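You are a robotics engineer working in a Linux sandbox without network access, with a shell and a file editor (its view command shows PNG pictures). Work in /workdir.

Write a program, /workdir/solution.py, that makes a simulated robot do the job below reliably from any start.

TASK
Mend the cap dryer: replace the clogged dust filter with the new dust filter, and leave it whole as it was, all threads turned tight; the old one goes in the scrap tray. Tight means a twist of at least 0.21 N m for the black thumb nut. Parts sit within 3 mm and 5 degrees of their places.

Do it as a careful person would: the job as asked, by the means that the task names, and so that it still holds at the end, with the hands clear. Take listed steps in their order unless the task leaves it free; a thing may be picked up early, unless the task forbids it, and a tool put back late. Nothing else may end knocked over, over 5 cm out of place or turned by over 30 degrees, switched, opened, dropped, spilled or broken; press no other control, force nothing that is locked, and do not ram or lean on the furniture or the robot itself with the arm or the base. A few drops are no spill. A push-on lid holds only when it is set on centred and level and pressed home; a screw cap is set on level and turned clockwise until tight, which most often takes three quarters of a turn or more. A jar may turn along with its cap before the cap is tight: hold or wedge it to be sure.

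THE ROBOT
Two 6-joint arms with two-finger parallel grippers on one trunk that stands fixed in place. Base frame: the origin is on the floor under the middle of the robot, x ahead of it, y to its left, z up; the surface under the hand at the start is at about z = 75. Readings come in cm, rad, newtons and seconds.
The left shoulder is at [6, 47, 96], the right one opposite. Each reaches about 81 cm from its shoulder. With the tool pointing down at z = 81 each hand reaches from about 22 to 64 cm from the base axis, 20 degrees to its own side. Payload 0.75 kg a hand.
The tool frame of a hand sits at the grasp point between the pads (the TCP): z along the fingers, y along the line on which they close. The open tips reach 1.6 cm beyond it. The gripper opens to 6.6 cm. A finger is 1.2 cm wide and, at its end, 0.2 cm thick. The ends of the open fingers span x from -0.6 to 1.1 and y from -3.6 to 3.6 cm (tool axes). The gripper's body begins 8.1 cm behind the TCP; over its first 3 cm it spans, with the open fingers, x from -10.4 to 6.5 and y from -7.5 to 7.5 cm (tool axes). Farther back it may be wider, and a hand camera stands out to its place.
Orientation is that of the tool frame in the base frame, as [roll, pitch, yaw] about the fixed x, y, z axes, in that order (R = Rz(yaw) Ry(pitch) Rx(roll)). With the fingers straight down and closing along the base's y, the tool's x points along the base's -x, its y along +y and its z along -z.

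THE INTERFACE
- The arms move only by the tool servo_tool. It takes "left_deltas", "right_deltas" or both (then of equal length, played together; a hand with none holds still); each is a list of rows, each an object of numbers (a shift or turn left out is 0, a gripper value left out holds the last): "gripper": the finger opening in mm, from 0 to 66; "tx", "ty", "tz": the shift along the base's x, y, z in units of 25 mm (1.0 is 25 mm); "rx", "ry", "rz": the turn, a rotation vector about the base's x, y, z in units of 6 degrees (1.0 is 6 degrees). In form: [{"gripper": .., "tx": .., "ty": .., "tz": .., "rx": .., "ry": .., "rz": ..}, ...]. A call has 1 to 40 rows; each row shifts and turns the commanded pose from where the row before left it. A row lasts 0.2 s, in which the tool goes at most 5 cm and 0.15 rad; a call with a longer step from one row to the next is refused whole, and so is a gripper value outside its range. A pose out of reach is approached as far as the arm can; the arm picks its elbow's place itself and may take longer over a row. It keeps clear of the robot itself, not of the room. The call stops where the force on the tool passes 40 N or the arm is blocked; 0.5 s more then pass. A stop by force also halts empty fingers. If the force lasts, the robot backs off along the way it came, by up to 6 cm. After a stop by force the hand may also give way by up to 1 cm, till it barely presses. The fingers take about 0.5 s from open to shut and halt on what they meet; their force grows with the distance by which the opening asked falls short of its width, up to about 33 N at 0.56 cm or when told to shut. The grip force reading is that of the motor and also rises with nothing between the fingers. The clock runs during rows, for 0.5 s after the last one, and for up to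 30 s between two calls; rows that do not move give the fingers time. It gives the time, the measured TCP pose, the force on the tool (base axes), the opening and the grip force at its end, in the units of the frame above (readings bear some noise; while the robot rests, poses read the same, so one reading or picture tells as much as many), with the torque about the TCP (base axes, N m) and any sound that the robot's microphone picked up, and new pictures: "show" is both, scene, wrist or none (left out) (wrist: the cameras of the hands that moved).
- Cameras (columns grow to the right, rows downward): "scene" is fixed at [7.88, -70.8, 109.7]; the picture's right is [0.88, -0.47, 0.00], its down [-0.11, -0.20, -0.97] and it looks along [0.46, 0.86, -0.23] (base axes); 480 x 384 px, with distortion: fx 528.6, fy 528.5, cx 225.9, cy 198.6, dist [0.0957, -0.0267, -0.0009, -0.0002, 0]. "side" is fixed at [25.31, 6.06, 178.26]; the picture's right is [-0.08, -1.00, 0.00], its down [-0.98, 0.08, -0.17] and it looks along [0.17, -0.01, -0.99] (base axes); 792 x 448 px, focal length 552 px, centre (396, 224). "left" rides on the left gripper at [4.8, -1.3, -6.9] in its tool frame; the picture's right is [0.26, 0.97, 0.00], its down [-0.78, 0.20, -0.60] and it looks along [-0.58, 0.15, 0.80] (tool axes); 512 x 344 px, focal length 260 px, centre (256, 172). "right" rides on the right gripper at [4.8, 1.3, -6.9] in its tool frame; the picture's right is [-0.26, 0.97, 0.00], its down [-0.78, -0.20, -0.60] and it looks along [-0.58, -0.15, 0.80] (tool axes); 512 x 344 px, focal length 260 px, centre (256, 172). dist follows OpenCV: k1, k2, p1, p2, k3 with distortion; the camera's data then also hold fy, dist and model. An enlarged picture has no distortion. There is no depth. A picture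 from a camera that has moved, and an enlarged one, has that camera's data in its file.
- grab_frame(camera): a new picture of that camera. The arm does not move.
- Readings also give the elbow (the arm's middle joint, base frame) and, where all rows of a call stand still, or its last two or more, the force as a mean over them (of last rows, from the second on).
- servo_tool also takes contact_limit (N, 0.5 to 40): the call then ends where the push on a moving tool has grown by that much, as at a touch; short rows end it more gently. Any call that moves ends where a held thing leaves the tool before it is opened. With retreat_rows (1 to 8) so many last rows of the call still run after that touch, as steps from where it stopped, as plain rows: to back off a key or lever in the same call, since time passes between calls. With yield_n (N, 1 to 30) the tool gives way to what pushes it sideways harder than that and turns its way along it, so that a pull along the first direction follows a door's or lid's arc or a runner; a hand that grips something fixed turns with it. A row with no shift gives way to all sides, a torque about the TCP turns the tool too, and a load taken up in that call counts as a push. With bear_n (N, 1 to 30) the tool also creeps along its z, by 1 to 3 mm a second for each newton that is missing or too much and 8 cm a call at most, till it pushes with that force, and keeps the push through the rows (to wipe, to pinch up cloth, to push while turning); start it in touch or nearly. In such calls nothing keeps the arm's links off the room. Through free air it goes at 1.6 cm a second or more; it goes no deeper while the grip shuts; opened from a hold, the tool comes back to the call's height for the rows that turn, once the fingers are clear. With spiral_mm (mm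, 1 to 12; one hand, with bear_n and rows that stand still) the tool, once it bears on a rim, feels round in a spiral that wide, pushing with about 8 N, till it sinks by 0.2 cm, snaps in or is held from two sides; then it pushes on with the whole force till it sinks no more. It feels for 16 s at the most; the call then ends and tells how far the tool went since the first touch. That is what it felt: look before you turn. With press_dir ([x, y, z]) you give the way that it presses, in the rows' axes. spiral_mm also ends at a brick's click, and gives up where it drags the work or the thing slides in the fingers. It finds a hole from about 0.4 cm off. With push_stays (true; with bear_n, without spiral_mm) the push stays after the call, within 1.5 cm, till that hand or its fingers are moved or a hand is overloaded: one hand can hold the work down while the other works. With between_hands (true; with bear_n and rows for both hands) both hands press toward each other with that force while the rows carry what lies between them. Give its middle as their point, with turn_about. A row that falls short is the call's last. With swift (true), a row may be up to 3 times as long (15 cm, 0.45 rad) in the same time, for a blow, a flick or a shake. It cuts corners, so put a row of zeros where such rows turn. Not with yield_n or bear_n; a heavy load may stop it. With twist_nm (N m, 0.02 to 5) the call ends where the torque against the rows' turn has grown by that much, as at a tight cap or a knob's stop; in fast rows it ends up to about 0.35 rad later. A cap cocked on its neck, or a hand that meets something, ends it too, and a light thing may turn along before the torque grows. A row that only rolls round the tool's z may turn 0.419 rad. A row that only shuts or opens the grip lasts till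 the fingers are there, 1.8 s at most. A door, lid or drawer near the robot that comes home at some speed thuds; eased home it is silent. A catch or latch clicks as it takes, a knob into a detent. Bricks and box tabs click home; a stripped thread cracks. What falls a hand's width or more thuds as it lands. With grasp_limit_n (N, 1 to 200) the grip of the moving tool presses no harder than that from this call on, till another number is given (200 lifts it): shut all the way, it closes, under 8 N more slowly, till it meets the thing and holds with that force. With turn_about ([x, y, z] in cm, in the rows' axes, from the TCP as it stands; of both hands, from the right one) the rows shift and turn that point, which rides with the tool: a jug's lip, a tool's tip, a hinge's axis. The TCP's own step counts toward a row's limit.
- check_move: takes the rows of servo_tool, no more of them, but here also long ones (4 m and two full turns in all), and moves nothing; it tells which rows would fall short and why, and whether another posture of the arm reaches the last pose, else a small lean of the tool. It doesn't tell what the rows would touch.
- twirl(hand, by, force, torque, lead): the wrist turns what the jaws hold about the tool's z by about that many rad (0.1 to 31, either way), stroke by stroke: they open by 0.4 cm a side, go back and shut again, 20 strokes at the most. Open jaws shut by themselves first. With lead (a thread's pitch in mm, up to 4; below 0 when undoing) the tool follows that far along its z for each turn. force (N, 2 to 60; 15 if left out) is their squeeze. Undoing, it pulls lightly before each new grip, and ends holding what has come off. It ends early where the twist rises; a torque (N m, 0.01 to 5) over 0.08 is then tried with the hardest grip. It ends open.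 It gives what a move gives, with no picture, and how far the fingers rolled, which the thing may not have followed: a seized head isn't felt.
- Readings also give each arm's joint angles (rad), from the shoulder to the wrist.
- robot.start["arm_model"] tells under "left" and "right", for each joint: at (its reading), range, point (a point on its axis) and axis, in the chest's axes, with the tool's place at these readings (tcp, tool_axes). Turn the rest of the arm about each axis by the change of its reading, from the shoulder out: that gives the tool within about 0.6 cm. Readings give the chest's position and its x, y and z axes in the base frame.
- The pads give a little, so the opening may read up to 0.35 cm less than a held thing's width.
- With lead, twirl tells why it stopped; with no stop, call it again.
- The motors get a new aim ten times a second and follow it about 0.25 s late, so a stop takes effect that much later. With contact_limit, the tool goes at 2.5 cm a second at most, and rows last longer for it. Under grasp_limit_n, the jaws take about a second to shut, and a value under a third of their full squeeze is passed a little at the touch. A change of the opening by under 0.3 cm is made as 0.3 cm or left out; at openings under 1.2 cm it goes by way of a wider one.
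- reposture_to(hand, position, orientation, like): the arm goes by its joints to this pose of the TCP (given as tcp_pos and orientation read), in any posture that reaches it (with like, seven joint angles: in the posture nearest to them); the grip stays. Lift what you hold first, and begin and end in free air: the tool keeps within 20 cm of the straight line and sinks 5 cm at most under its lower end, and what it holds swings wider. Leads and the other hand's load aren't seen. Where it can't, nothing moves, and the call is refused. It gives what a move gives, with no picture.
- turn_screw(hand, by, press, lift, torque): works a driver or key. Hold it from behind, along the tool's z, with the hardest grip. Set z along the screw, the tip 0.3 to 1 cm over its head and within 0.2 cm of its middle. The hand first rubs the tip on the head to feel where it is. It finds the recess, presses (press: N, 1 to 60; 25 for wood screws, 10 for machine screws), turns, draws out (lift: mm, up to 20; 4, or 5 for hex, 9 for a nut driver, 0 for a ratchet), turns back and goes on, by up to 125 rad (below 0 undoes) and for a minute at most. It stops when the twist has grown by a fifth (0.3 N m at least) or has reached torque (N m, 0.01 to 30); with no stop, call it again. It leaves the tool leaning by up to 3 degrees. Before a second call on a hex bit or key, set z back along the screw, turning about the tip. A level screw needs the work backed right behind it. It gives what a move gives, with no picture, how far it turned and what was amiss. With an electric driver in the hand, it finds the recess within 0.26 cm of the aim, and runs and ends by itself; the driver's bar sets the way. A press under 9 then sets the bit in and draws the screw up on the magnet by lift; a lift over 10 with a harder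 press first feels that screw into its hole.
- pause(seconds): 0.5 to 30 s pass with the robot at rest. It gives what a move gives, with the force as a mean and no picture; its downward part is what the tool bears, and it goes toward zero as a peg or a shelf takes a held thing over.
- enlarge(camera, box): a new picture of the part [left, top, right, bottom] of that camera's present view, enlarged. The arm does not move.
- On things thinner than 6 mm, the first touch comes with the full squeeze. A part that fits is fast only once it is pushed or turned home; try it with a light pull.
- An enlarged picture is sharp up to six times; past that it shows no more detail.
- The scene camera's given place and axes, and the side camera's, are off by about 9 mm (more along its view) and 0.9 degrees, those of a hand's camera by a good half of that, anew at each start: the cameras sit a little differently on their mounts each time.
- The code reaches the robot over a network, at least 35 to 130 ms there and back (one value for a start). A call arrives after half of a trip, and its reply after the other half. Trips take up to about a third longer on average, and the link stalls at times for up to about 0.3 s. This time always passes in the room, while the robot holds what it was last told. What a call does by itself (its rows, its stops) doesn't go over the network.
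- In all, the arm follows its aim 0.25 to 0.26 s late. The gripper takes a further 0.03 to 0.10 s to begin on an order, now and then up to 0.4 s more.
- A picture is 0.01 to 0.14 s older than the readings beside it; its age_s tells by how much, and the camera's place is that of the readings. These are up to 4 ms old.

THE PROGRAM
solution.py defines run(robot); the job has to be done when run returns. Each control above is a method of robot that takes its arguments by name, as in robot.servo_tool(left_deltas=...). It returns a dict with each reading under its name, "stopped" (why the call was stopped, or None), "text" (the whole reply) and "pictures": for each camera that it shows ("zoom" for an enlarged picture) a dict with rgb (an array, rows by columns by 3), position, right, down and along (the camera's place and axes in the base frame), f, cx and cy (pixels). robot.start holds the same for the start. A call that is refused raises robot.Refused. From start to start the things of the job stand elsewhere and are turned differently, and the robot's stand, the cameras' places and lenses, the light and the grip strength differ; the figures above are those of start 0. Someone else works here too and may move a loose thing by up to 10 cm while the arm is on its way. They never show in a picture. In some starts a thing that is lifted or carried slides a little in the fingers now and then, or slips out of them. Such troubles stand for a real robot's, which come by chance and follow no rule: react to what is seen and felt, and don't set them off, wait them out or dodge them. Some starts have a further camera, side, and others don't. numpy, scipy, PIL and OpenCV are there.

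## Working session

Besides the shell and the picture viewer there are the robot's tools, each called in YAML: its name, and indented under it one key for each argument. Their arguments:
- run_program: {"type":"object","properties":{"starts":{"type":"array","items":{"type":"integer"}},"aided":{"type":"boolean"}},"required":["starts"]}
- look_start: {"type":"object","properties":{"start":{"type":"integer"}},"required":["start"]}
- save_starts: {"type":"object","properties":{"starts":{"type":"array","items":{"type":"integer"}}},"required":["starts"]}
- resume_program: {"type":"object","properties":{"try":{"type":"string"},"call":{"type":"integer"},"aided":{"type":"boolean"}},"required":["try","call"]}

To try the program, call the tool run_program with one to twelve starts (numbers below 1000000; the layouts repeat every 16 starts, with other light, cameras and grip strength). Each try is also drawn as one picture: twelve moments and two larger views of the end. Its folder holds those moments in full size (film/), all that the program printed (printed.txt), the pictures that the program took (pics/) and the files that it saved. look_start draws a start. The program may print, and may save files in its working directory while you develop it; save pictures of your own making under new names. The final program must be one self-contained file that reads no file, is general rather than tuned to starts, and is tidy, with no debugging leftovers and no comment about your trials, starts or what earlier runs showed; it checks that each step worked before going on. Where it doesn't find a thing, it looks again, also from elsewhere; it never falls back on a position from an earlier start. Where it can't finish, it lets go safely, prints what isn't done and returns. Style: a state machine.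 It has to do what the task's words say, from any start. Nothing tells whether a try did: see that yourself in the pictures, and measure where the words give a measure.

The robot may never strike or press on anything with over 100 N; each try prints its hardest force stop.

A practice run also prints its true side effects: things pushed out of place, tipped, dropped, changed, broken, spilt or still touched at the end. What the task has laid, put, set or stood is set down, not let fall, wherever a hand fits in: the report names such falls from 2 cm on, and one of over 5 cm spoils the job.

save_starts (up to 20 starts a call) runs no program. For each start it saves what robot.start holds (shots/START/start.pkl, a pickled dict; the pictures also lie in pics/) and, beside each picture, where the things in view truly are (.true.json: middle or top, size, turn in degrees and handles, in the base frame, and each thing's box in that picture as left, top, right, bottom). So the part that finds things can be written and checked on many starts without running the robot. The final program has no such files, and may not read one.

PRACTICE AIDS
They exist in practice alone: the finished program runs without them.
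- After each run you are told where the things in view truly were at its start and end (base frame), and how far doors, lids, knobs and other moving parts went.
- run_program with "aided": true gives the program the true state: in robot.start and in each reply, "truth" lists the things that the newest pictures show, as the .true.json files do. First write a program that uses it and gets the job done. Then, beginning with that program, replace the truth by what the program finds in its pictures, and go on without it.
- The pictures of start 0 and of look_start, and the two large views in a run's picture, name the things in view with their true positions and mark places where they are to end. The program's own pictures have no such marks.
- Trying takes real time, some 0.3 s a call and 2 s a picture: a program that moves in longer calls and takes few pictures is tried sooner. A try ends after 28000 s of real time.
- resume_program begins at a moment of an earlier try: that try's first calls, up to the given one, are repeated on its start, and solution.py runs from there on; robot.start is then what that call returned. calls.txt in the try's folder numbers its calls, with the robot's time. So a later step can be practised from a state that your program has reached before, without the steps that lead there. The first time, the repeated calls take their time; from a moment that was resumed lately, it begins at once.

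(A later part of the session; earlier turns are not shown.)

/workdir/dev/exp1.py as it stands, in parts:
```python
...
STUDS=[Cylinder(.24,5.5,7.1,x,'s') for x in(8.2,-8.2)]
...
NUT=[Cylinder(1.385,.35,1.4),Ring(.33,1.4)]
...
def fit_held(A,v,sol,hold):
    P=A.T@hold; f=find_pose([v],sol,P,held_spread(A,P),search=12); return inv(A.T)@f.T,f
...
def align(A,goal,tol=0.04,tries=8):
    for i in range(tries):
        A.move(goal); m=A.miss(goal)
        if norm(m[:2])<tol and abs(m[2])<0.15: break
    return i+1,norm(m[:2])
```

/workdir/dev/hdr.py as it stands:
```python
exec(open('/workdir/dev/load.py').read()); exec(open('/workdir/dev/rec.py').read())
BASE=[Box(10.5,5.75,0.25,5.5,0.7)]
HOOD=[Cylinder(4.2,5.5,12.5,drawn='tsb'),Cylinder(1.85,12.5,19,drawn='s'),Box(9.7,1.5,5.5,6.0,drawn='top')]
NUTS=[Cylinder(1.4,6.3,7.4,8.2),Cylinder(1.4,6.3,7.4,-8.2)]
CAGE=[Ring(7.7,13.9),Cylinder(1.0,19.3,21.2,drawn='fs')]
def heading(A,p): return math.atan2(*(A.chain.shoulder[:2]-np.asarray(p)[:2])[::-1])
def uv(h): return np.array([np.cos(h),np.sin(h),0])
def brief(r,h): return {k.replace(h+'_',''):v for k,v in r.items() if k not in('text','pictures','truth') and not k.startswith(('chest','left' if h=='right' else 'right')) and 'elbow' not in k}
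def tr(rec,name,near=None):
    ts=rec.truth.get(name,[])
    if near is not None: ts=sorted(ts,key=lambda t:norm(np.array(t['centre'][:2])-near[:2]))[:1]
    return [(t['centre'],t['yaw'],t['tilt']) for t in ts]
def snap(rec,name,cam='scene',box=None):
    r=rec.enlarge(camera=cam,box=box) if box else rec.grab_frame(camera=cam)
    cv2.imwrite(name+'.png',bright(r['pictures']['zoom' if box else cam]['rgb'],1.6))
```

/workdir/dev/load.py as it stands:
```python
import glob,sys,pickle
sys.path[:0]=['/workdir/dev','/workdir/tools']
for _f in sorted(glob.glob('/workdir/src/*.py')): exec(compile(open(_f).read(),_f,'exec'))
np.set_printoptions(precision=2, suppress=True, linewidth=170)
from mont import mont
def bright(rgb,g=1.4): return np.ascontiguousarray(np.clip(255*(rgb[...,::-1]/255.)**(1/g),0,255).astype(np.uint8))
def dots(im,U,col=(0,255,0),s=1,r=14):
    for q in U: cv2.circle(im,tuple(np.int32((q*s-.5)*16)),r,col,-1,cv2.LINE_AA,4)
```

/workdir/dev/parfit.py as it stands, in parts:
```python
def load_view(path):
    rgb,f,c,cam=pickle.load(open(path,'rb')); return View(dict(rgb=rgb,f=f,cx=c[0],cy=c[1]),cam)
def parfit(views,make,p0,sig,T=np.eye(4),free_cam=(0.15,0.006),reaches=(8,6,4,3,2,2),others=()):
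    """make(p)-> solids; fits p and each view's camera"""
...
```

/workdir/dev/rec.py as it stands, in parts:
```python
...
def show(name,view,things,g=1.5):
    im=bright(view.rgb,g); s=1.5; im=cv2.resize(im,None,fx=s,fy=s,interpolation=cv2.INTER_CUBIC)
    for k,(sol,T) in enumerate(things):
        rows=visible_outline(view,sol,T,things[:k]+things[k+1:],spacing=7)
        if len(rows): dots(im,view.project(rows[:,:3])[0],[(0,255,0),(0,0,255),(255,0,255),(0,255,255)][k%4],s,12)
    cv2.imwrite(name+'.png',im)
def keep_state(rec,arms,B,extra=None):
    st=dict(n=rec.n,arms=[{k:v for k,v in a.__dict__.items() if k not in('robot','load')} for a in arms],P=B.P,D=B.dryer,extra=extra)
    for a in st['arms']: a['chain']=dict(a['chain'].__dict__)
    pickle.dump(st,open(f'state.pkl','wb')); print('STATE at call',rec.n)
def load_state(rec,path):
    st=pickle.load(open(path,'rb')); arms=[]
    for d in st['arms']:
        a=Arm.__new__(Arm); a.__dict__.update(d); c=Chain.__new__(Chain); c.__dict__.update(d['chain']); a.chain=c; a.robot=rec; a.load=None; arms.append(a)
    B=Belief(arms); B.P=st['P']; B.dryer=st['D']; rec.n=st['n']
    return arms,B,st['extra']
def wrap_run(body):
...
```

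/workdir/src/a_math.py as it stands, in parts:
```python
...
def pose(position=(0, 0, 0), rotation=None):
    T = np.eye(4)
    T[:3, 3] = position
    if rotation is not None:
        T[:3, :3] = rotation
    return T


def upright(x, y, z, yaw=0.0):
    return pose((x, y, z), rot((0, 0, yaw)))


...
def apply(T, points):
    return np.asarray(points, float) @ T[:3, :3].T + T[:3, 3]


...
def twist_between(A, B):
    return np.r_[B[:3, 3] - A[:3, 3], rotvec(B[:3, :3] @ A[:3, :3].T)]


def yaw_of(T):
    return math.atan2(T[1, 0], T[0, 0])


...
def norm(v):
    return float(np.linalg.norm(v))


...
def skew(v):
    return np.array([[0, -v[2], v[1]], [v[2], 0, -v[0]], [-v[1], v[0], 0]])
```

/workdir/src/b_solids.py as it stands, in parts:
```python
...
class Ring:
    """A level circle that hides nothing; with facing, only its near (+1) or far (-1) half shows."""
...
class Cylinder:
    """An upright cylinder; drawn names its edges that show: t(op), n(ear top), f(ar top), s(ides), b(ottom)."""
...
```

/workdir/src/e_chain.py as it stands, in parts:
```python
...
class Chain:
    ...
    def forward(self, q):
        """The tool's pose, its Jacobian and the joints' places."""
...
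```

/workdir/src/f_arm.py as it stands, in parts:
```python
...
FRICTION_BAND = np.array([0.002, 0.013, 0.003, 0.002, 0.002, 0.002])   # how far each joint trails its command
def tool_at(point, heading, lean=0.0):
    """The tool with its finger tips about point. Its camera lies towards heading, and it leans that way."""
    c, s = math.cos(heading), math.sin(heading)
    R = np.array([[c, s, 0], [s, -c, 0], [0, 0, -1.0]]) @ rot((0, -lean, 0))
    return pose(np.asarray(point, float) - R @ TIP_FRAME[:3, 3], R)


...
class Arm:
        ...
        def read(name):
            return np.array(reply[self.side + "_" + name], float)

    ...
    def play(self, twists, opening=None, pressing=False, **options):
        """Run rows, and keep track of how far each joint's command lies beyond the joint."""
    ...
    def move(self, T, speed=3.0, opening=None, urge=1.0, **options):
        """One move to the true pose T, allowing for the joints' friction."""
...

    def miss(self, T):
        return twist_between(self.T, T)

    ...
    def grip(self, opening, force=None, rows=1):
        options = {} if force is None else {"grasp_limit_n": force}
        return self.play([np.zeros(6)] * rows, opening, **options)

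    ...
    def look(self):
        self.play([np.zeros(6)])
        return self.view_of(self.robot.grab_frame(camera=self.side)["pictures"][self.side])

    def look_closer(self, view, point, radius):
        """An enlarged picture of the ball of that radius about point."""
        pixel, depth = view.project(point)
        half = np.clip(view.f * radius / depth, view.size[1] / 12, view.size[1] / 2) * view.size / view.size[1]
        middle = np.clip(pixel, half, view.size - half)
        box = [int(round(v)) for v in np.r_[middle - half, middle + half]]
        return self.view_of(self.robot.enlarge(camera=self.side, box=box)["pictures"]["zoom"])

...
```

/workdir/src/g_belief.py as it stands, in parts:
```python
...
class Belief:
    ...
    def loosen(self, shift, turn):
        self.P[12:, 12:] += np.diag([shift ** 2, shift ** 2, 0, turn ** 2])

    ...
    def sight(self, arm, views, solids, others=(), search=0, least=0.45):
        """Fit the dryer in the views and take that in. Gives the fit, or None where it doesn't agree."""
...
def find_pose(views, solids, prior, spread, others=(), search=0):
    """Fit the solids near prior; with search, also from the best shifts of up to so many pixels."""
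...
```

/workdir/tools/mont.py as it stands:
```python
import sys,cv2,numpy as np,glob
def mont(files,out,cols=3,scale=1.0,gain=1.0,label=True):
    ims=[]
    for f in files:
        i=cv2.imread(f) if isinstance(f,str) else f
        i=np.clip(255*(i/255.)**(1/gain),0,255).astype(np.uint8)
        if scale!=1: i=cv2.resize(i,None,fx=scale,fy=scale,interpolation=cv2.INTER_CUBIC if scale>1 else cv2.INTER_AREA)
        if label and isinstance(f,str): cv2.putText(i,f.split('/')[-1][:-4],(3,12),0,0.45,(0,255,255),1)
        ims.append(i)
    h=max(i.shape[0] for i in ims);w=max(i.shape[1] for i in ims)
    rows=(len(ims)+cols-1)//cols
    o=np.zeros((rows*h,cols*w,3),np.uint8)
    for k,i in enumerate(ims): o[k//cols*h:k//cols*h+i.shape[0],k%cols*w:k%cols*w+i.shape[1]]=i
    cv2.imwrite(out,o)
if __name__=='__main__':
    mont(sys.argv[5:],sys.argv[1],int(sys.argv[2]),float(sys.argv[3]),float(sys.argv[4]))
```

View /workdir/v/m.png

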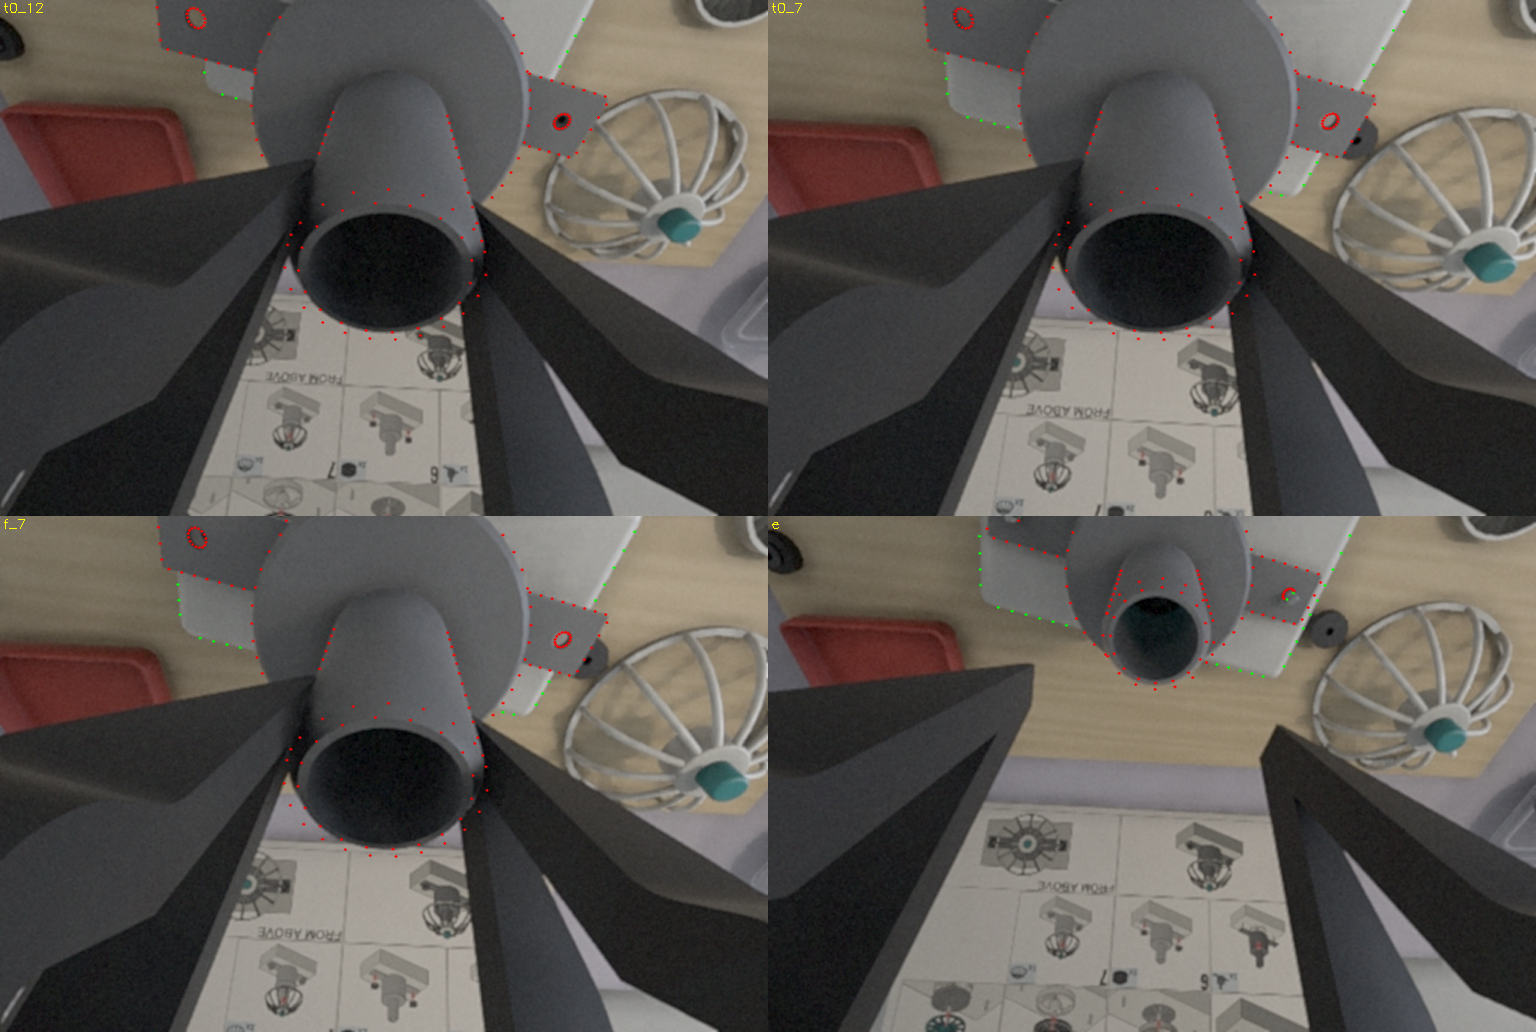

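```bash
cd /workdir && python3 - <<'EOF'
import pickle,numpy as np
L=pickle.load(open('runs/021_start4/log.pkl','rb'))
for n,k,r in L[22:110]:
    if n=='servo_tool': print(len(k.get('left_deltas',[])),r.get('t'),r.get('left_tcp_pos'),r.get('left_contact_force'),[(t['centre'],t['tilt']) for t in r.get('truth',[]) if t['name']=='air hood'])
EOF
cat > /tmp/p.py <<'EOF'
exec(open('/workdir/dev/hdr.py').read()); exec(open('/workdir/dev/parfit.py').read())
vs=[load_view(f'/workdir/runs/021_start4/{n}.pkl') for n in('t0_12','t3_8','f_12')]
for v in vs: v.screens=[]
mk=lambda p:[Cylinder(p['r'],0,p['h'],drawn='t'),Cylinder(p['rn'],7,p['hn'],drawn='s'),Ring(p['ro'],13.5),Ring(p['ri'],13.5),Box(p['px'],p['py'],0,.5,drawn='top'),Ring(p['rh'],.5,8.2),Ring(p['rh'],.5,-8.2),Ring(p['rb'],7,facing=1)]
p=parfit(vs,mk,dict(r=4.18,h=7,rn=1.79,hn=12.5,ro=1.6,ri=1.42,px=9.7,py=1.5,rh=.33,rb=1.8),{'*':.1,'h':.05,'hn':.001},reaches=(5,4,3,2,2))
show('/workdir/v/a',vs[0],[(mk(p),np.eye(4))],2)
EOF
python3 /tmp/p.py
```

```text
1 570.6 [48.27, 13.23, 88.18] [1.6, -1.8, -1.8] [([48.1, 13.4, 82.5], 0)]
1 571.4 [48.32, 13.18, 88.33] [-4.6, 5.1, -2.4] [([48.1, 13.4, 82.5], 0)]
1 572.9 [48.31, 13.19, 88.43] [-0.9, 1.2, 0.3] [([48.1, 13.5, 82.6], 0)]
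1 573.6 [48.48, 13.06, 89.31] [-3.1, 1.7, -5.4] [([48.3, 13.3, 83.5], 0)]
5 575.2 [48.37, 13.25, 102.64] [-12.6, 12.2, -8.1] [([48.2, 13.4, 96.8], 1)]
5 576.8 [34.34, 9.83, 100.62] [7.3, -12.6, 1.9] [([34.0, 10.2, 94.8], 1)]
2 577.9 [34.44, 10.18, 101.33] [7.4, -11.2, 2.5] [([34.1, 10.5, 95.5], 0)]
1 578.6 [34.35, 10.21, 100.61] [2.0, -3.1, 3.4] [([34.0, 10.5, 94.8], 0)]
1 579.4 [34.35, 10.21, 100.57] [2.7, -2.9, 3.2] [([34.0, 10.5, 94.7], 0)]
1 580.6 [34.18, 10.14, 99.46] [8.7, -11.3, 1.4] [([33.9, 10.4, 93.6], 1)]
1 581.4 [34.22, 10.15, 99.53] [-6.1, 8.9, -4.2] [([34.0, 10.4, 93.7], 1)]
1 582.2 [34.25, 10.1, 99.54] [-5.3, 9.7, -4.7] [([34.0, 10.3, 93.7], 1)]
1 582.9 [34.24, 10.06, 99.43] [-3.4, 4.9, -0.5] [([34.0, 10.3, 93.6], 1)]
1 583.7 [34.26, 10.03, 99.42] [-0.8, 1.7, 0.7] [([34.0, 10.3, 93.5], 1)]
1 584.5 [34.3, 9.99, 99.39] [1.0, -2.6, 2.8] [([34.1, 10.2, 93.5], 1)]
1 585.2 [34.29, 9.98, 99.15] [2.2, -3.1, 2.9] [([34.1, 10.2, 93.3], 1)]
1 586.0 [34.28, 9.98, 99.13] [0.8, 0.6, 0.9] [([34.1, 10.2, 93.3], 1)]
1 586.8 [34.31, 9.95, 99.1] [0.3, -0.9, 3.5] [([34.1, 10.2, 93.3], 1)]
1 587.6 [34.29, 9.98, 98.87] [1.6, -2.3, 3.1] [([34.1, 10.2, 93.0], 1)]
1 588.4 [34.29, 9.99, 98.76] [-3.5, 3.6, 0.0] [([34.1, 10.2, 92.9], 1)]
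1 589.1 [34.29, 9.98, 98.63] [3.2, -4.1, 2.1] [([34.1, 10.2, 92.8], 1)]
1 589.9 [34.28, 9.99, 98.61] [2.8, -3.8, 2.5] [([34.0, 10.2, 92.8], 1)]
1 590.8 [34.29, 9.94, 98.53] [-3.3, 2.1, -0.1] [([34.1, 10.1, 92.6], 1)]
1 591.5 [34.31, 9.93, 98.39] [0.9, -0.7, 3.4] [([34.1, 10.1, 92.5], 1)]
1 592.4 [34.22, 10.02, 98.36] [-2.0, 2.4, -1.1] [([34.0, 10.2, 92.5], 1)]
1 593.2 [34.34, 9.97, 98.38] [-1.6, 3.1, 0.1] [([34.1, 10.2, 92.5], 1)]
1 593.9 [34.29, 9.94, 98.37] [1.1, -1.3, 2.2] [([34.1, 10.1, 92.5], 1)]
3 595.1 [34.26, 9.9, 97.29] [1.0, -1.5, 3.4] [([34.1, 10.1, 91.4], 1)]
1 596.0 [34.13, 10.07, 96.3] [0.8, -1.2, 3.1] [([33.9, 10.3, 90.4], 1)]
1 596.8 [34.16, 10.09, 96.27] [-0.4, 0.4, 2.3] [([34.0, 10.3, 90.4], 1)]
1 597.9 [34.16, 10.04, 95.69] [-7.0, 8.9, -3.6] [([33.9, 10.3, 89.8], 0)]
1 598.6 [34.19, 10.0, 95.74] [-0.1, -1.3, -6.8] [([34.0, 10.3, 89.9], 0)]
1 599.4 [34.19, 10.0, 95.92] [1.3, -1.1, -6.6] [([33.9, 10.3, 90.1], 0)]
1 600.2 [34.2, 9.95, 96.1] [3.8, -5.1, -3.2] [([34.0, 10.2, 90.2], 1)]
1 601.0 [34.35, 9.89, 96.12] [3.0, -4.7, 0.1] [([34.2, 10.1, 90.3], 1)]
1 601.8 [34.27, 9.88, 96.11] [-0.3, 0.7, -0.7] [([34.1, 10.1, 90.3], 1)]
1 602.6 [34.23, 10.02, 96.09] [1.3, -1.5, -1.5] [([34.0, 10.3, 90.2], 0)]
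1 603.3 [34.23, 10.04, 96.01] [2.7, -4.1, 2.4] [([34.0, 10.3, 90.1], 0)]
1 604.1 [34.21, 10.11, 95.72] [-1.6, 2.0, -0.2] [([34.0, 10.4, 89.9], 0)]
1 604.9 [34.22, 10.1, 95.58] [2.5, -3.9, 2.0] [([34.0, 10.3, 89.7], 1)]
1 605.7 [34.23, 10.07, 95.56] [0.6, -1.3, 2.3] [([34.0, 10.3, 89.7], 1)]
1 606.5 [34.23, 10.09, 95.34] [1.6, -2.3, 2.8] [([34.0, 10.3, 89.5], 1)]
1 607.2 [34.23, 10.09, 95.24] [-2.3, 4.5, 0.7] [([34.0, 10.3, 89.4], 1)]
1 608.0 [34.23, 10.08, 95.22] [-1.5, 2.6, 1.5] [([34.0, 10.3, 89.4], 1)]
1 608.8 [34.23, 10.06, 95.12] [0.6, -1.1, 2.6] [([34.0, 10.3, 89.2], 1)]
1 609.5 [34.23, 10.06, 95.1] [-2.9, 3.5, -0.5] [([34.0, 10.3, 89.2], 1)]
1 610.3 [34.23, 10.06, 95.07] [0.5, 0.7, 2.8] [([34.0, 10.3, 89.2], 1)]
13 613.5 [34.17, 10.05, 101.14] [1.0, -1.3, -5.8] [([33.9, 10.3, 95.3], 0)]
1 614.3 [34.32, 9.96, 100.92] [8.8, -10.9, 2.4] [([34.1, 10.2, 95.0], 1)]
1 615.1 [34.32, 9.97, 100.92] [6.5, -10.5, 1.6] [([34.1, 10.2, 95.1], 1)]
1 616.2 [34.28, 10.01, 99.78] [0.6, -0.2, 2.9] [([34.1, 10.2, 93.9], 1)]
1 616.9 [34.23, 10.07, 99.38] [2.6, -3.5, 3.8] [([34.0, 10.3, 93.5], 1)]
1 617.7 [34.16, 10.14, 99.07] [0.7, -2.7, 3.0] [([33.9, 10.4, 93.2], 0)]
1 618.6 [34.16, 10.14, 98.82] [0.7, -1.0, 2.2] [([33.9, 10.4, 92.9], 0)]
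1 619.4 [34.15, 10.12, 98.66] [0.9, -1.4, 4.0] [([33.9, 10.4, 92.8], 0)]
1 620.1 [34.17, 10.12, 98.41] [0.0, -1.4, 3.3] [([33.9, 10.4, 92.6], 1)]
1 620.9 [34.18, 10.12, 98.18] [0.4, -1.3, 3.3] [([33.9, 10.4, 92.3], 1)]
3 622.1 [34.16, 10.19, 96.89] [1.1, -1.8, 3.7] [([33.9, 10.5, 91.0], 0)]
1 622.9 [34.25, 10.03, 96.42] [-0.1, -1.4, 2.5] [([34.0, 10.3, 90.5], 1)]
1 623.6 [34.25, 10.03, 96.39] [0.7, -1.2, 2.4] [([34.0, 10.3, 90.5], 0)]
1 624.8 [34.26, 9.93, 95.88] [1.0, -0.4, 3.5] [([34.0, 10.2, 90.0], 1)]
1 625.5 [34.25, 9.92, 95.8] [-1.1, 2.3, 1.1] [([34.0, 10.2, 89.9], 1)]
1 626.3 [34.2, 9.97, 95.82] [-5.1, 7.1, -2.6] [([33.9, 10.3, 89.9], 0)]
1 627.1 [34.15, 9.92, 95.83] [-0.8, 0.5, -4.5] [([33.9, 10.2, 90.0], 0)]
1 627.9 [34.18, 9.88, 95.89] [-1.5, 2.7, -4.4] [([33.9, 10.2, 90.0], 0)]
1 628.6 [34.21, 9.84, 95.91] [1.8, -3.0, -1.5] [([34.0, 10.1, 90.0], 0)]
1 629.4 [34.25, 9.74, 95.86] [2.2, -2.5, 2.6] [([34.0, 10.0, 90.0], 1)]
1 630.2 [34.23, 9.78, 95.65] [4.0, -5.2, 5.7] [([34.0, 10.1, 89.8], 1)]
1 631.0 [34.22, 9.77, 95.63] [-2.4, 1.7, 3.3] [([34.0, 10.0, 89.8], 1)]
1 631.7 [34.21, 9.77, 95.63] [-1.6, 0.0, 6.0] [([34.0, 10.0, 89.8], 1)]
1 632.5 [34.21, 9.75, 95.61] [-2.6, 1.7, 7.6] [([34.0, 10.0, 89.7], 1)]
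12 635.5 [34.28, 9.96, 100.88] [1.0, -1.6, -5.8] [([34.0, 10.2, 95.0], 0)]
1 636.2 [34.26, 9.98, 101.01] [8.0, -11.4, 1.6] [([34.0, 10.2, 95.1], 1)]
1 637.0 [34.26, 9.99, 101.0] [7.2, -12.1, 1.7] [([34.0, 10.2, 95.1], 1)]
1 638.1 [34.08, 10.05, 99.42] [4.0, -4.7, 3.1] [([33.8, 10.3, 93.6], 1)]
1 638.9 [34.04, 10.06, 99.44] [-6.0, 8.0, -3.7] [([33.8, 10.3, 93.6], 1)]
1 639.7 [34.12, 9.97, 99.62] [-6.0, 9.3, -4.3] [([33.9, 10.2, 93.7], 1)]
1 640.4 [34.29, 10.05, 99.59] [-3.0, 5.9, -2.5] [([34.1, 10.3, 93.7], 1)]
1 641.5 [34.29, 10.05, 99.59] [-2.7, 4.6, -1.6] [([34.1, 10.3, 93.7], 1)]
1 642.2 [34.3, 10.03, 99.59] [-1.7, 1.9, 0.8] [([34.1, 10.3, 93.7], 1)]
1 643.0 [34.35, 10.02, 99.58] [-0.8, 0.8, 2.0] [([34.1, 10.2, 93.7], 1)]
6 644.8 [34.43, 9.98, 97.37] [0.8, -1.0, 4.2] [([34.2, 10.2, 91.5], 1)]
1 645.6 [34.31, 10.12, 96.32] [1.1, -1.1, 2.9] [([34.1, 10.4, 90.5], 0)]
r=4.147(14) h=6.930(34) rn=1.801(8) hn=12.500(1) ro=1.535(9) ri=1.369(9) px=9.660(19) py=1.506(9) rh=0.383(10) rb=1.784(13) share 0.85
```

View /workdir/v/a.png

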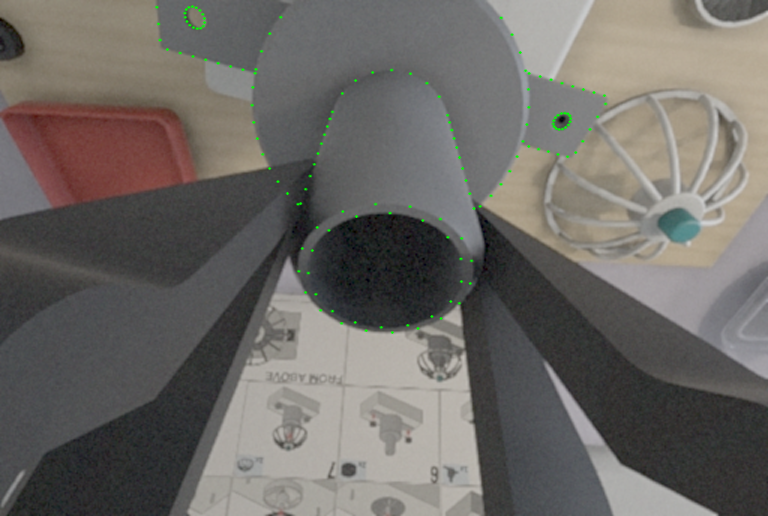

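```bash
cd /workdir && cat >> dev/exp1.py <<'EOF'
HOOD0=[Cylinder(4.17,0,7,drawn='tsb'),Cylinder(1.8,7,12.7,drawn='sb'),Cylinder(1.55,12.7,13.5,drawn='t'),Ring(1.38,13.5),Box(9.68,1.5,0,.5,drawn='top'),Ring(.37,.5,8.2),Ring(.37,.5,-8.2)]
def lower(A,goal,height,z_to,verbose=True,lim=7.5):
    step=0.22
    for i in range(30):
        z=height()
        if z<z_to: return True
        r=A.move(goal(z-step),pressing=True)
        if verbose: print('     step %.2f z %.2f'%(step,height()),fmt(A.miss(goal(height()))),A.force,r['stopped'] or '')
        if A.force[2]>lim: return False
        step=0.22 if z-height()>0.08 else min(step+0.11,0.6)
    return False
EOF
cat > solution.py <<'EOF'
exec(open('/workdir/dev/exp1.py').read())
def body(rec):
    arms,B,_=load_state(rec,'/workdir/runs/021_start4/state.pkl'); L,R=arms
    c=B.dryer[:3,3]; yaw=yaw_of(B.dryer); lean=np.radians(-8); s=-1
    def D(z,dx=0,dy=0,dt=0): return B.dryer@upright(dx,dy,z,dt)
    def at(P,z,turn=0):
        T=tool_at(apply(P,(0,0,z)),yaw_of(B.dryer),lean)@pose((0.27,0,0))
        return T@pose((0,0,0),rot((0,0,turn)))
    N=upright(39.0,23.2,c[2],yaw)
    L.move(at(N,22),opening=3.8); L.move(at(N,8))
    for z in (4,2):
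        L.move(at(N,z)); v=L.look(); f=find_pose([v],NUT,N,np.diag([1,1,.1,.01,.01,.001])**2,search=25); print('nut',f.share,f.count,f.T[:3,3],tr(rec,'black thumb nut',N[:3,3])); show('n%d'%z,v,[(NUT,f.T)]); N=upright(*f.T[:3,3],yaw)
    L.move(at(N,.8),.5); print(align(L,at(N,.6),.08)); L.grip(0,40); print(L.opening); hold=inv(L.T)@N
    L.move(N@pose((0,0,1))@inv(hold)); L.move(N@pose((0,0,11))@inv(hold))
    oth=[(HOOD0,D(5.5))]
    def trial(hold,dx,dy,tag,full=False):
        L.move(D(10.6,-8.2)@inv(hold)); L.move(D(10.2,-8.2)@inv(hold))
        v=L.look(); h0=hold; hold,f=fit_held(L,v,NUT,hold); print(tag,'held %.2f %d'%(f.share,f.count),fmt(twist_between(h0,hold)))
        f=B.sight(L,[v],BASE+STUDS,oth+[(NUT,L.T@hold)]); print('  dryer',f and (round(f.share,2),f.count),B.dryer[:3,3],np.degrees(yaw_of(B.dryer)).round(2))
        show(tag,v,[(BASE+STUDS,B.dryer),(NUT,L.T@hold)]+oth)
        pickle.dump((v.rgb,v.f,v.centre,inv(L.T@hold)@v.camera),open(f'{tag}.pkl','wb'))
        height=lambda:(inv(B.dryer)@L.T@hold)[2,3]
        goal=lambda z:D(z,dx-8.2,dy)@inv(hold)
        L.move(goal(7.8),.6)
        print('  align',align(L,goal(7.5)),tr(rec,'black thumb nut',N[:3,3]),tr(rec,'dryer base'))
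        ok=lower(L,goal,height,5); print('  RESULT',dx,dy,ok,fmt(twist_between(D(0,-8.2),L.T@hold)),tr(rec,'black thumb nut',N[:3,3]))
        return hold
    for k,(dx,dy) in enumerate([(0,0),(.12,0),(-.12,0),(0,.12),(0,-.12),(0,0)]):
        if k: L.move(D(8,-8.2)@inv(hold),.5)
        hold=trial(hold,dx,dy,f't{k}')
    keep_state(rec,arms,B,hold)
run=wrap_run(body)
EOF
```

```text
(no output)
```

resume_program:
  try: "021_start4"
  call: 503
  aided: true

```text
start 4: the program ran to its end; ended at 868 s after 102 calls; force stops 0; side effects: dryer nut0 is still touched; picture: runs/022_start4/film.png
truly, at the start (base frame, cm): dryer base middle [34.0, 10.4, 81.5], turned -103.0 degrees; dust filter middle [29.4, 32.5, 77.0], turned 156.0 degrees; air hood middle [34.0, 10.4, 88.0], turned -103.0 degrees; dome cage middle [34.0, 10.4, 93.1], turned -103.0 degrees; black thumb nut middle [35.9, 18.4, 82.5], turned -103.0 degrees; black thumb nut middle [32.2, 2.4, 82.5], turned -103.0 degrees; dryer scrap top [46.4, -11.9, 76.2], turned -90.0 degrees; cap dryer board middle [36.6, 12.6, 75.4], turned -90.0 degrees; scrap tray middle [46.4, -11.9, 77.0], turned -90.0 degrees; cap dryer leaflet middle [70.8, 7.0, 88.3], turned -91.0 degrees; box lid middle [51.3, 60.8, 85.0], turned -88.0 degrees
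truly, at the end (base frame, cm): dryer base middle [33.8, 10.3, 81.5], turned -101.0 degrees; dust filter middle [29.5, 32.3, 77.0], turned 156.0 degrees; charcoal filter middle [33.8, 10.3, 84.8], turned -91.0 degrees; filter guard middle [33.8, 10.3, 86.6], turned -91.0 degrees; air hood middle [33.8, 10.2, 88.0], turned -101.0 degrees; dome cage middle [45.0, 32.1, 79.7], turned -11.0 degrees; black thumb nut middle [35.9, 18.1, 83.7], turned -89.0 degrees; black thumb nut middle [35.9, -17.1, 76.5], turned -96.0 degrees; clogged dust filter middle [33.8, 10.4, 82.5], turned -101.0 degrees; dryer scrap top [46.4, -12.2, 76.2], turned -91.0 degrees; cap dryer board middle [36.7, 12.4, 75.4], turned -90.0 degrees; scrap tray middle [46.4, -12.2, 77.0], turned -91.0 degrees; cap brush middle [45.9, -32.8, 76.6], turned -62.0 degrees; cap dryer leaflet middle [70.8, 7.0, 88.3], turned -91.0 degrees; lint roller roll middle [47.2, -50.7, 77.6], turned to 0.0 degrees (shut 0.0, open 360.0); lint roller middle [46.5, -55.8, 77.6], turned 82.0 degrees
truly, parts that move: lint roller roll turns from 0 (shut) to 360 (open) degrees: 0 at the start, 0 to 0 on the way, 0 at the end
```

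```bash
cd /workdir && cat runs/022_start4/log.txt;  rm -f v/m.png; python3 tools/mont.py v/m.png 2 1 1 runs/022_start4/{n4,n2,t0,t5}.png
```

```text
nut 0.8611111111111112 62 [39.04 23.32 75.59] [([39.5, 23.5, 76.5], -92.0, 0)]
nut 0.9753086419753086 79 [39.04 23.31 75.56] [([39.5, 23.5, 76.5], -92.0, 0)]
(8, 0.09052851956942401)
2.64
t0 held 0.90 62 [-0.05  0.14  0.01] [-0.  -1.8 -0. ]
  dryer (1.0, 31) [33.58 10.02 75.73] -102.59
  align (8, 0.21211152669889916) [([35.7, 18.0, 84.2], -91.0, 2)] [([34.1, 10.2, 81.5], -103.0, 0)]
     step 0.22 z 7.34 [0.01 0.12 0.  ] [ 0.4  0.2 -0.2] [ 0.8 -1.5  3.2] 
     step 0.22 z 7.03 [0.13 0.04 0.  ] [ 0.1 -0.2 -0.1] [-5.   4.2  1. ] 
     step 0.22 z 7.02 [0.09 0.06 0.  ] [ 0.2 -0.2  0. ] [-4.   3.7  9. ] 
  RESULT 0 0 False [-0.1  -0.07  7.02] [-0.2  0.2 -0. ] [([35.7, 18.1, 83.7], -91.0, 2)]
t1 held 0.93 64 [-0.  0.  0.] [-0.  -0.1 -0. ]
  dryer (1.0, 30) [33.58 10.02 75.73] -102.6
  align (3, 0.02661068360517909) [([35.8, 18.0, 84.2], -91.0, 2)] [([34.1, 10.2, 81.5], -103.0, 0)]
     step 0.22 z 7.28 [-0.01 -0.13 -0.  ] [-0.2 -0.  -0.1] [-1.   1.3  2.8] 
     step 0.22 z 7.19 [-0.07 -0.05 -0.  ] [-0.2  0.1 -0.1] [ 1.3 -0.6  4. ] 
     step 0.22 z 6.96 [-0.01 -0.14 -0.  ] [-0.2  0.1 -0.2] [ 2.4 -2.6  5.2] 
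     step 0.22 z 6.63 [ 0.01 -0.2  -0.  ] [-0.4 -0.1 -0.2] [-0.9  1.1  3.5] 
     step 0.22 z 6.41 [-0.04 -0.19 -0.  ] [-0.4  0.2 -0.1] [ 1.6 -1.1  7.7] 
  RESULT 0.12 0 False [0.02 0.09 6.41] [ 0.4 -0.2  0.1] [([35.8, 18.2, 83.1], -90.0, 0)]
t2 held 0.87 59 [-0.   -0.    0.02] [ 0.2 -1.   0.1]
  dryer None [33.58 10.02 75.73] -102.6
  align (3, 0.02212362525916875) [([35.9, 18.3, 84.1], -89.0, 2)] [([33.8, 10.3, 81.5], -101.0, 0)]
     step 0.22 z 7.18 [-0.01  0.03 -0.  ] [0.  0.1 0.1] [ 0.6 -0.3  3.3] 
     step 0.22 z 7.04 [-0.04  0.04  0.  ] [0.1 0.1 0.1] [0.2 0.3 6.2] 
     step 0.22 z 7.02 [-0.04  0.05  0.  ] [0.3 0.  0.1] [ 1.  -0.9  8.4] 
  RESULT -0.12 0 False [0.07 0.06 7.02] [-0.3 -0.  -0.1] [([35.9, 18.2, 83.7], -89.0, 2)]
t3 held 0.87 59 [ 0. -0.  0.] [0.1 0.1 0. ]
  dryer None [33.58 10.02 75.73] -102.6
  align (3, 0.034093112965039744) [([36.0, 18.1, 84.1], -89.0, 2)] [([33.8, 10.3, 81.5], -101.0, 0)]
     step 0.22 z 7.22 [ 0.07 -0.15 -0.  ] [-0.3 -0.2 -0.2] [-0.4 -0.5  2.8] 
     step 0.22 z 7.06 [ 0.07 -0.11 -0.  ] [-0.3 -0.2 -0.3] [ 1.1 -1.7  4.1] 
     step 0.22 z 7.03 [ 0.06 -0.11 -0.  ] [-0.3 -0.1 -0.3] [-2.4  1.7  7.9] 
  RESULT 0 0.12 False [0.05 0.09 7.03] [0.3 0.1 0.3] [([35.9, 18.3, 83.7], -89.0, 1)]
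t4 held 0.88 60 [-0. -0.  0.] [ 0.1 -0.   0. ]
  dryer None [33.58 10.02 75.73] -102.6
  align (4, 0.0046773101829053485) [([35.7, 18.2, 84.2], -89.0, 2)] [([33.8, 10.3, 81.5], -101.0, 0)]
     step 0.22 z 7.29 [-0.06  0.05  0.  ] [ 0.2  0.3 -0.2] [ 1.  -0.4  3.3] 
     step 0.22 z 7.02 [-0.    0.01 -0.  ] [-0.1  0.1 -0.1] [-5.7  4.1  2.7] 
     step 0.22 z 7.01 [-0.01  0.02 -0.  ] [-0.1  0.1 -0.1] [-1.8  1.2  9.6] 
  RESULT 0 -0.12 False [-0.1   0.01  7.01] [ 0.1 -0.1  0.1] [([35.7, 18.2, 83.7], -89.0, 2)]
t5 held 0.85 58 [-0.01 -0.   -0.  ] [ 0.1 -0.5  0. ]
  dryer None [33.58 10.02 75.73] -102.6
  align (3, 0.0233317468643715) [([35.8, 18.2, 84.1], -89.0, 2)] [([33.8, 10.3, 81.5], -101.0, 0)]
     step 0.22 z 7.37 [-0.01 -0.02  0.  ] [0.1 0.1 0.1] [-0.9  0.2  2.2] 
     step 0.33 z 7.18 [-0.01  0.02 -0.  ] [-0.   0.2  0. ] [1.8 0.  2.4] 
     step 0.22 z 7.15 [-0.01  0.05  0.  ] [0.1 0.2 0. ] [1.6 0.3 3.4] 
     step 0.33 z 7.04 [-0.04  0.05  0.  ] [0.1 0.2 0. ] [0.6 0.7 6. ] 
     step 0.22 z 7.04 [-0.04  0.05  0.  ] [0.1 0.2 0. ] [ 0.  -0.5  7.2] 
     step 0.33 z 7.04 [-0.05  0.06  0.  ] [ 0.2  0.3 -0. ] [-1.1  1.4  9. ] 
  RESULT 0 0 False [ 0.06 -0.06  7.04] [-0.2 -0.3  0. ] [([35.9, 18.1, 83.7], -89.0, 2)]
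STATE at call 605
```

View /workdir/v/m.png

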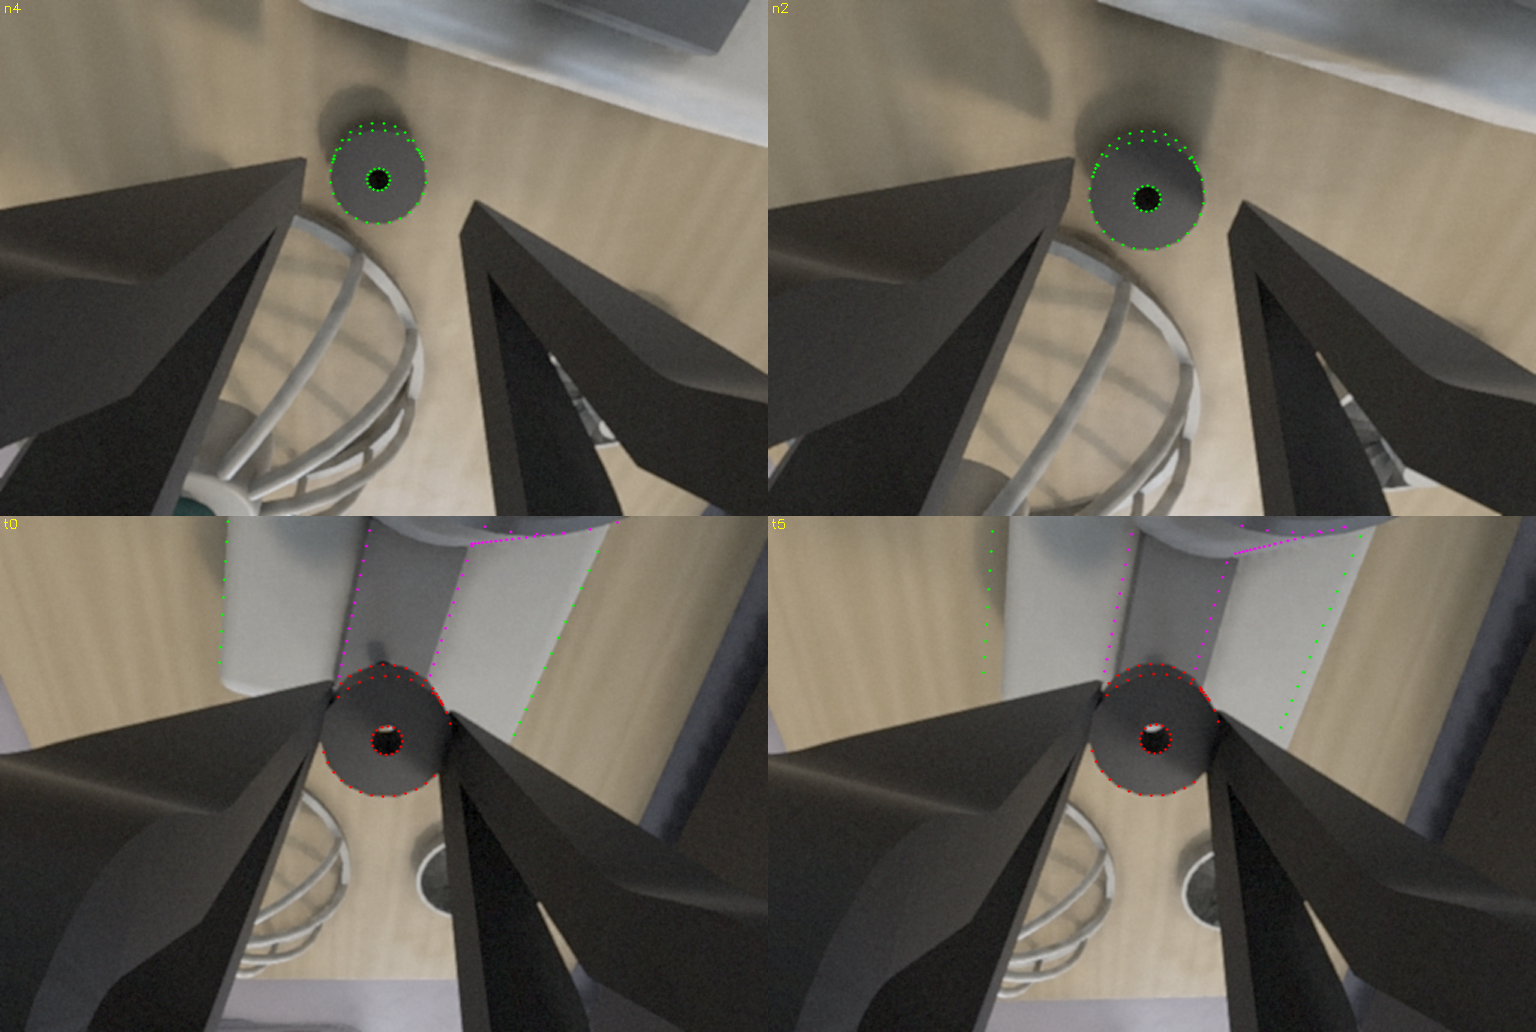

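```bash
cd /workdir && python3 - <<'EOF'
s=open('src/f_arm.py').read()
s=s.replace('''    def miss(self, T):''','''    def steer(self, T, point, joints, rise=1.0, **options):
        """A small move towards T by these joints alone, so that point (in the tool frame) gets there."""
        here, J = apply(self.T, point), self.jacobian
        weights = np.array([1, 1, rise, 1.0, 1.0, 8.0])
        slopes = np.vstack([J[:3] - skew(here - self.T[:3, 3]) @ J[3:], J[3:]])[:, joints] * weights[:, None]
        miss = np.r_[apply(T, point) - here, self.miss(T)[3:]] * weights
        step, command = np.linalg.lstsq(slopes, miss, rcond=None)[0], self.slack.copy()
        command[joints] = step + np.clip(step / 0.001, -1, 1) * FRICTION_BAND[joints]
        A, B = self.chain.forward(self.q + self.slack)[0], self.chain.forward(self.q + command)[0]
        return self.play([twist_between(A, B)], **options)

    def miss(self, T):''')
open('src/f_arm.py','w').write(s)
EOF
cat > solution.py <<'EOF'
exec(open('/workdir/dev/exp1.py').read())
def body(rec):
    arms,B,hold=load_state(rec,'/workdir/runs/022_start4/state.pkl'); L,R=arms
    def D(z,dx=0,dy=0,dt=0): return B.dryer@upright(dx,dy,z,dt)
    nut=apply(B.dryer,(-8.2,0,7))
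    L.move(D(8,-8.2)@inv(hold),.5); B.loosen(.3,.03)
    def err(goal): return (goal@hold)[:3,3]-(L.T@hold)[:3,3]
    def trial(hold,dx,dy,tag):
        L.move(D(10,-11.5)@inv(hold))
        v=L.look(); h0=hold; hold,f=fit_held(L,v,NUT,hold); print(tag,'held %.2f %d'%(f.share,f.count),fmt(twist_between(h0,hold)))
        oth=[(HOOD0,D(5.5))]
        z=L.look_closer(v,apply(B.dryer,(-8.2,0,6.5)),1.5)
        f=B.sight(L,[v,z],BASE+STUDS,oth+[(NUT,L.T@hold)],search=15); print('  dryer',f and (round(f.share,2),f.count),B.dryer[:3,3],np.degrees(yaw_of(B.dryer)).round(2))
        show(tag,v,[(BASE+STUDS,B.dryer),(NUT,L.T@hold)]+oth); show(tag+'z',z,[(BASE+STUDS,B.dryer),(NUT,L.T@hold)]+oth,2)
        height=lambda:(inv(B.dryer)@L.T@hold)[2,3]
        goal=lambda z:D(z,dx-8.2,dy)@inv(hold)
        L.move(goal(8.6),1); L.move(goal(7.7),.5)
        def al():
            for i in range(5):
                e=err(goal(height())); print('   align',e[:2].round(3),round(height(),2),(1000*L.slack).round(1))
                if norm(e)<0.03: break
                L.steer(goal(height()),hold[:3,3],[3,4,5],rise=0,pressing=True)
        al()
        for i in range(12):
            L.steer(goal(height()-.2),hold[:3,3],[1,3,4,5],pressing=True); e=err(goal(height()))
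            print('  lower',e[:2].round(3),round(height(),2),np.degrees(L.miss(goal(0))[3:]).round(1),L.force,(1000*L.slack).round(1))
            if L.force[2]>7.5: break
            if norm(e)>.06 and height()>7.1: al()
        print('  RESULT',dx,dy,tr(rec,'black thumb nut',nut),tr(rec,'dryer base'))
        return hold
    for k,(dx,dy) in enumerate([(0,.35),(.35,0),(0,0)]):
        if k: L.move(L.T@pose((0,0,-.8)),.5)
        hold=trial(hold,dx,dy,f't{k}')
    keep_state(rec,arms,B,hold)
run=wrap_run(body)
EOF
```

```text
(no output)
```

resume_program:
  try: "022_start4"
  call: 605
  aided: true

```text
start 4: the program ran to its end; ended at 935 s after 86 calls; force stops 0; side effects: dryer nut0 is still touched; picture: runs/023_start4/film.png
truly, at the start (base frame, cm): dryer base middle [34.0, 10.4, 81.5], turned -103.0 degrees; dust filter middle [29.4, 32.5, 77.0], turned 156.0 degrees; air hood middle [34.0, 10.4, 88.0], turned -103.0 degrees; dome cage middle [34.0, 10.4, 93.1], turned -103.0 degrees; black thumb nut middle [35.9, 18.4, 82.5], turned -103.0 degrees; black thumb nut middle [32.2, 2.4, 82.5], turned -103.0 degrees; dryer scrap top [46.4, -11.9, 76.2], turned -90.0 degrees; cap dryer board middle [36.6, 12.6, 75.4], turned -90.0 degrees; scrap tray middle [46.4, -11.9, 77.0], turned -90.0 degrees; cap dryer leaflet middle [70.8, 7.0, 88.3], turned -91.0 degrees; box lid middle [51.3, 60.8, 85.0], turned -88.0 degrees
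truly, at the end (base frame, cm): dryer base middle [33.8, 10.3, 81.5], turned -101.0 degrees; dust filter middle [29.5, 32.3, 77.0], turned 156.0 degrees; filter guard middle [33.8, 10.3, 86.6], turned -91.0 degrees; air hood middle [33.8, 10.2, 88.0], turned -101.0 degrees; dome cage middle [45.0, 32.1, 79.7], turned -11.0 degrees; black thumb nut middle [35.4, 18.2, 83.7], turned -86.0 degrees; black thumb nut middle [35.9, -17.1, 76.5], turned -96.0 degrees; dryer scrap top [46.4, -12.2, 76.2], turned -91.0 degrees; cap dryer board middle [36.7, 12.4, 75.4], turned -90.0 degrees; scrap tray middle [46.4, -12.2, 77.0], turned -91.0 degrees; cap brush middle [45.9, -32.8, 76.6], turned -62.0 degrees; cap dryer leaflet middle [70.8, 7.0, 88.3], turned -91.0 degrees; lint roller roll middle [47.2, -50.7, 77.6], turned to 0.0 degrees (shut 0.0, open 360.0); lint roller middle [46.5, -55.8, 77.6], turned 82.0 degrees; baseball cap middle [54.4, 60.4, 82.4], its own corners [[41.5, 68.4, 78.8], [41.5, 54.1, 77.7], [62.3, 53.0, 81.0], [62.0, 66.6, 83.2]], 71% lying open
truly, parts that move: lint roller roll turns from 0 (shut) to 360 (open) degrees: 0 at the start, 0 to 0 on the way, 0 at the end
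```

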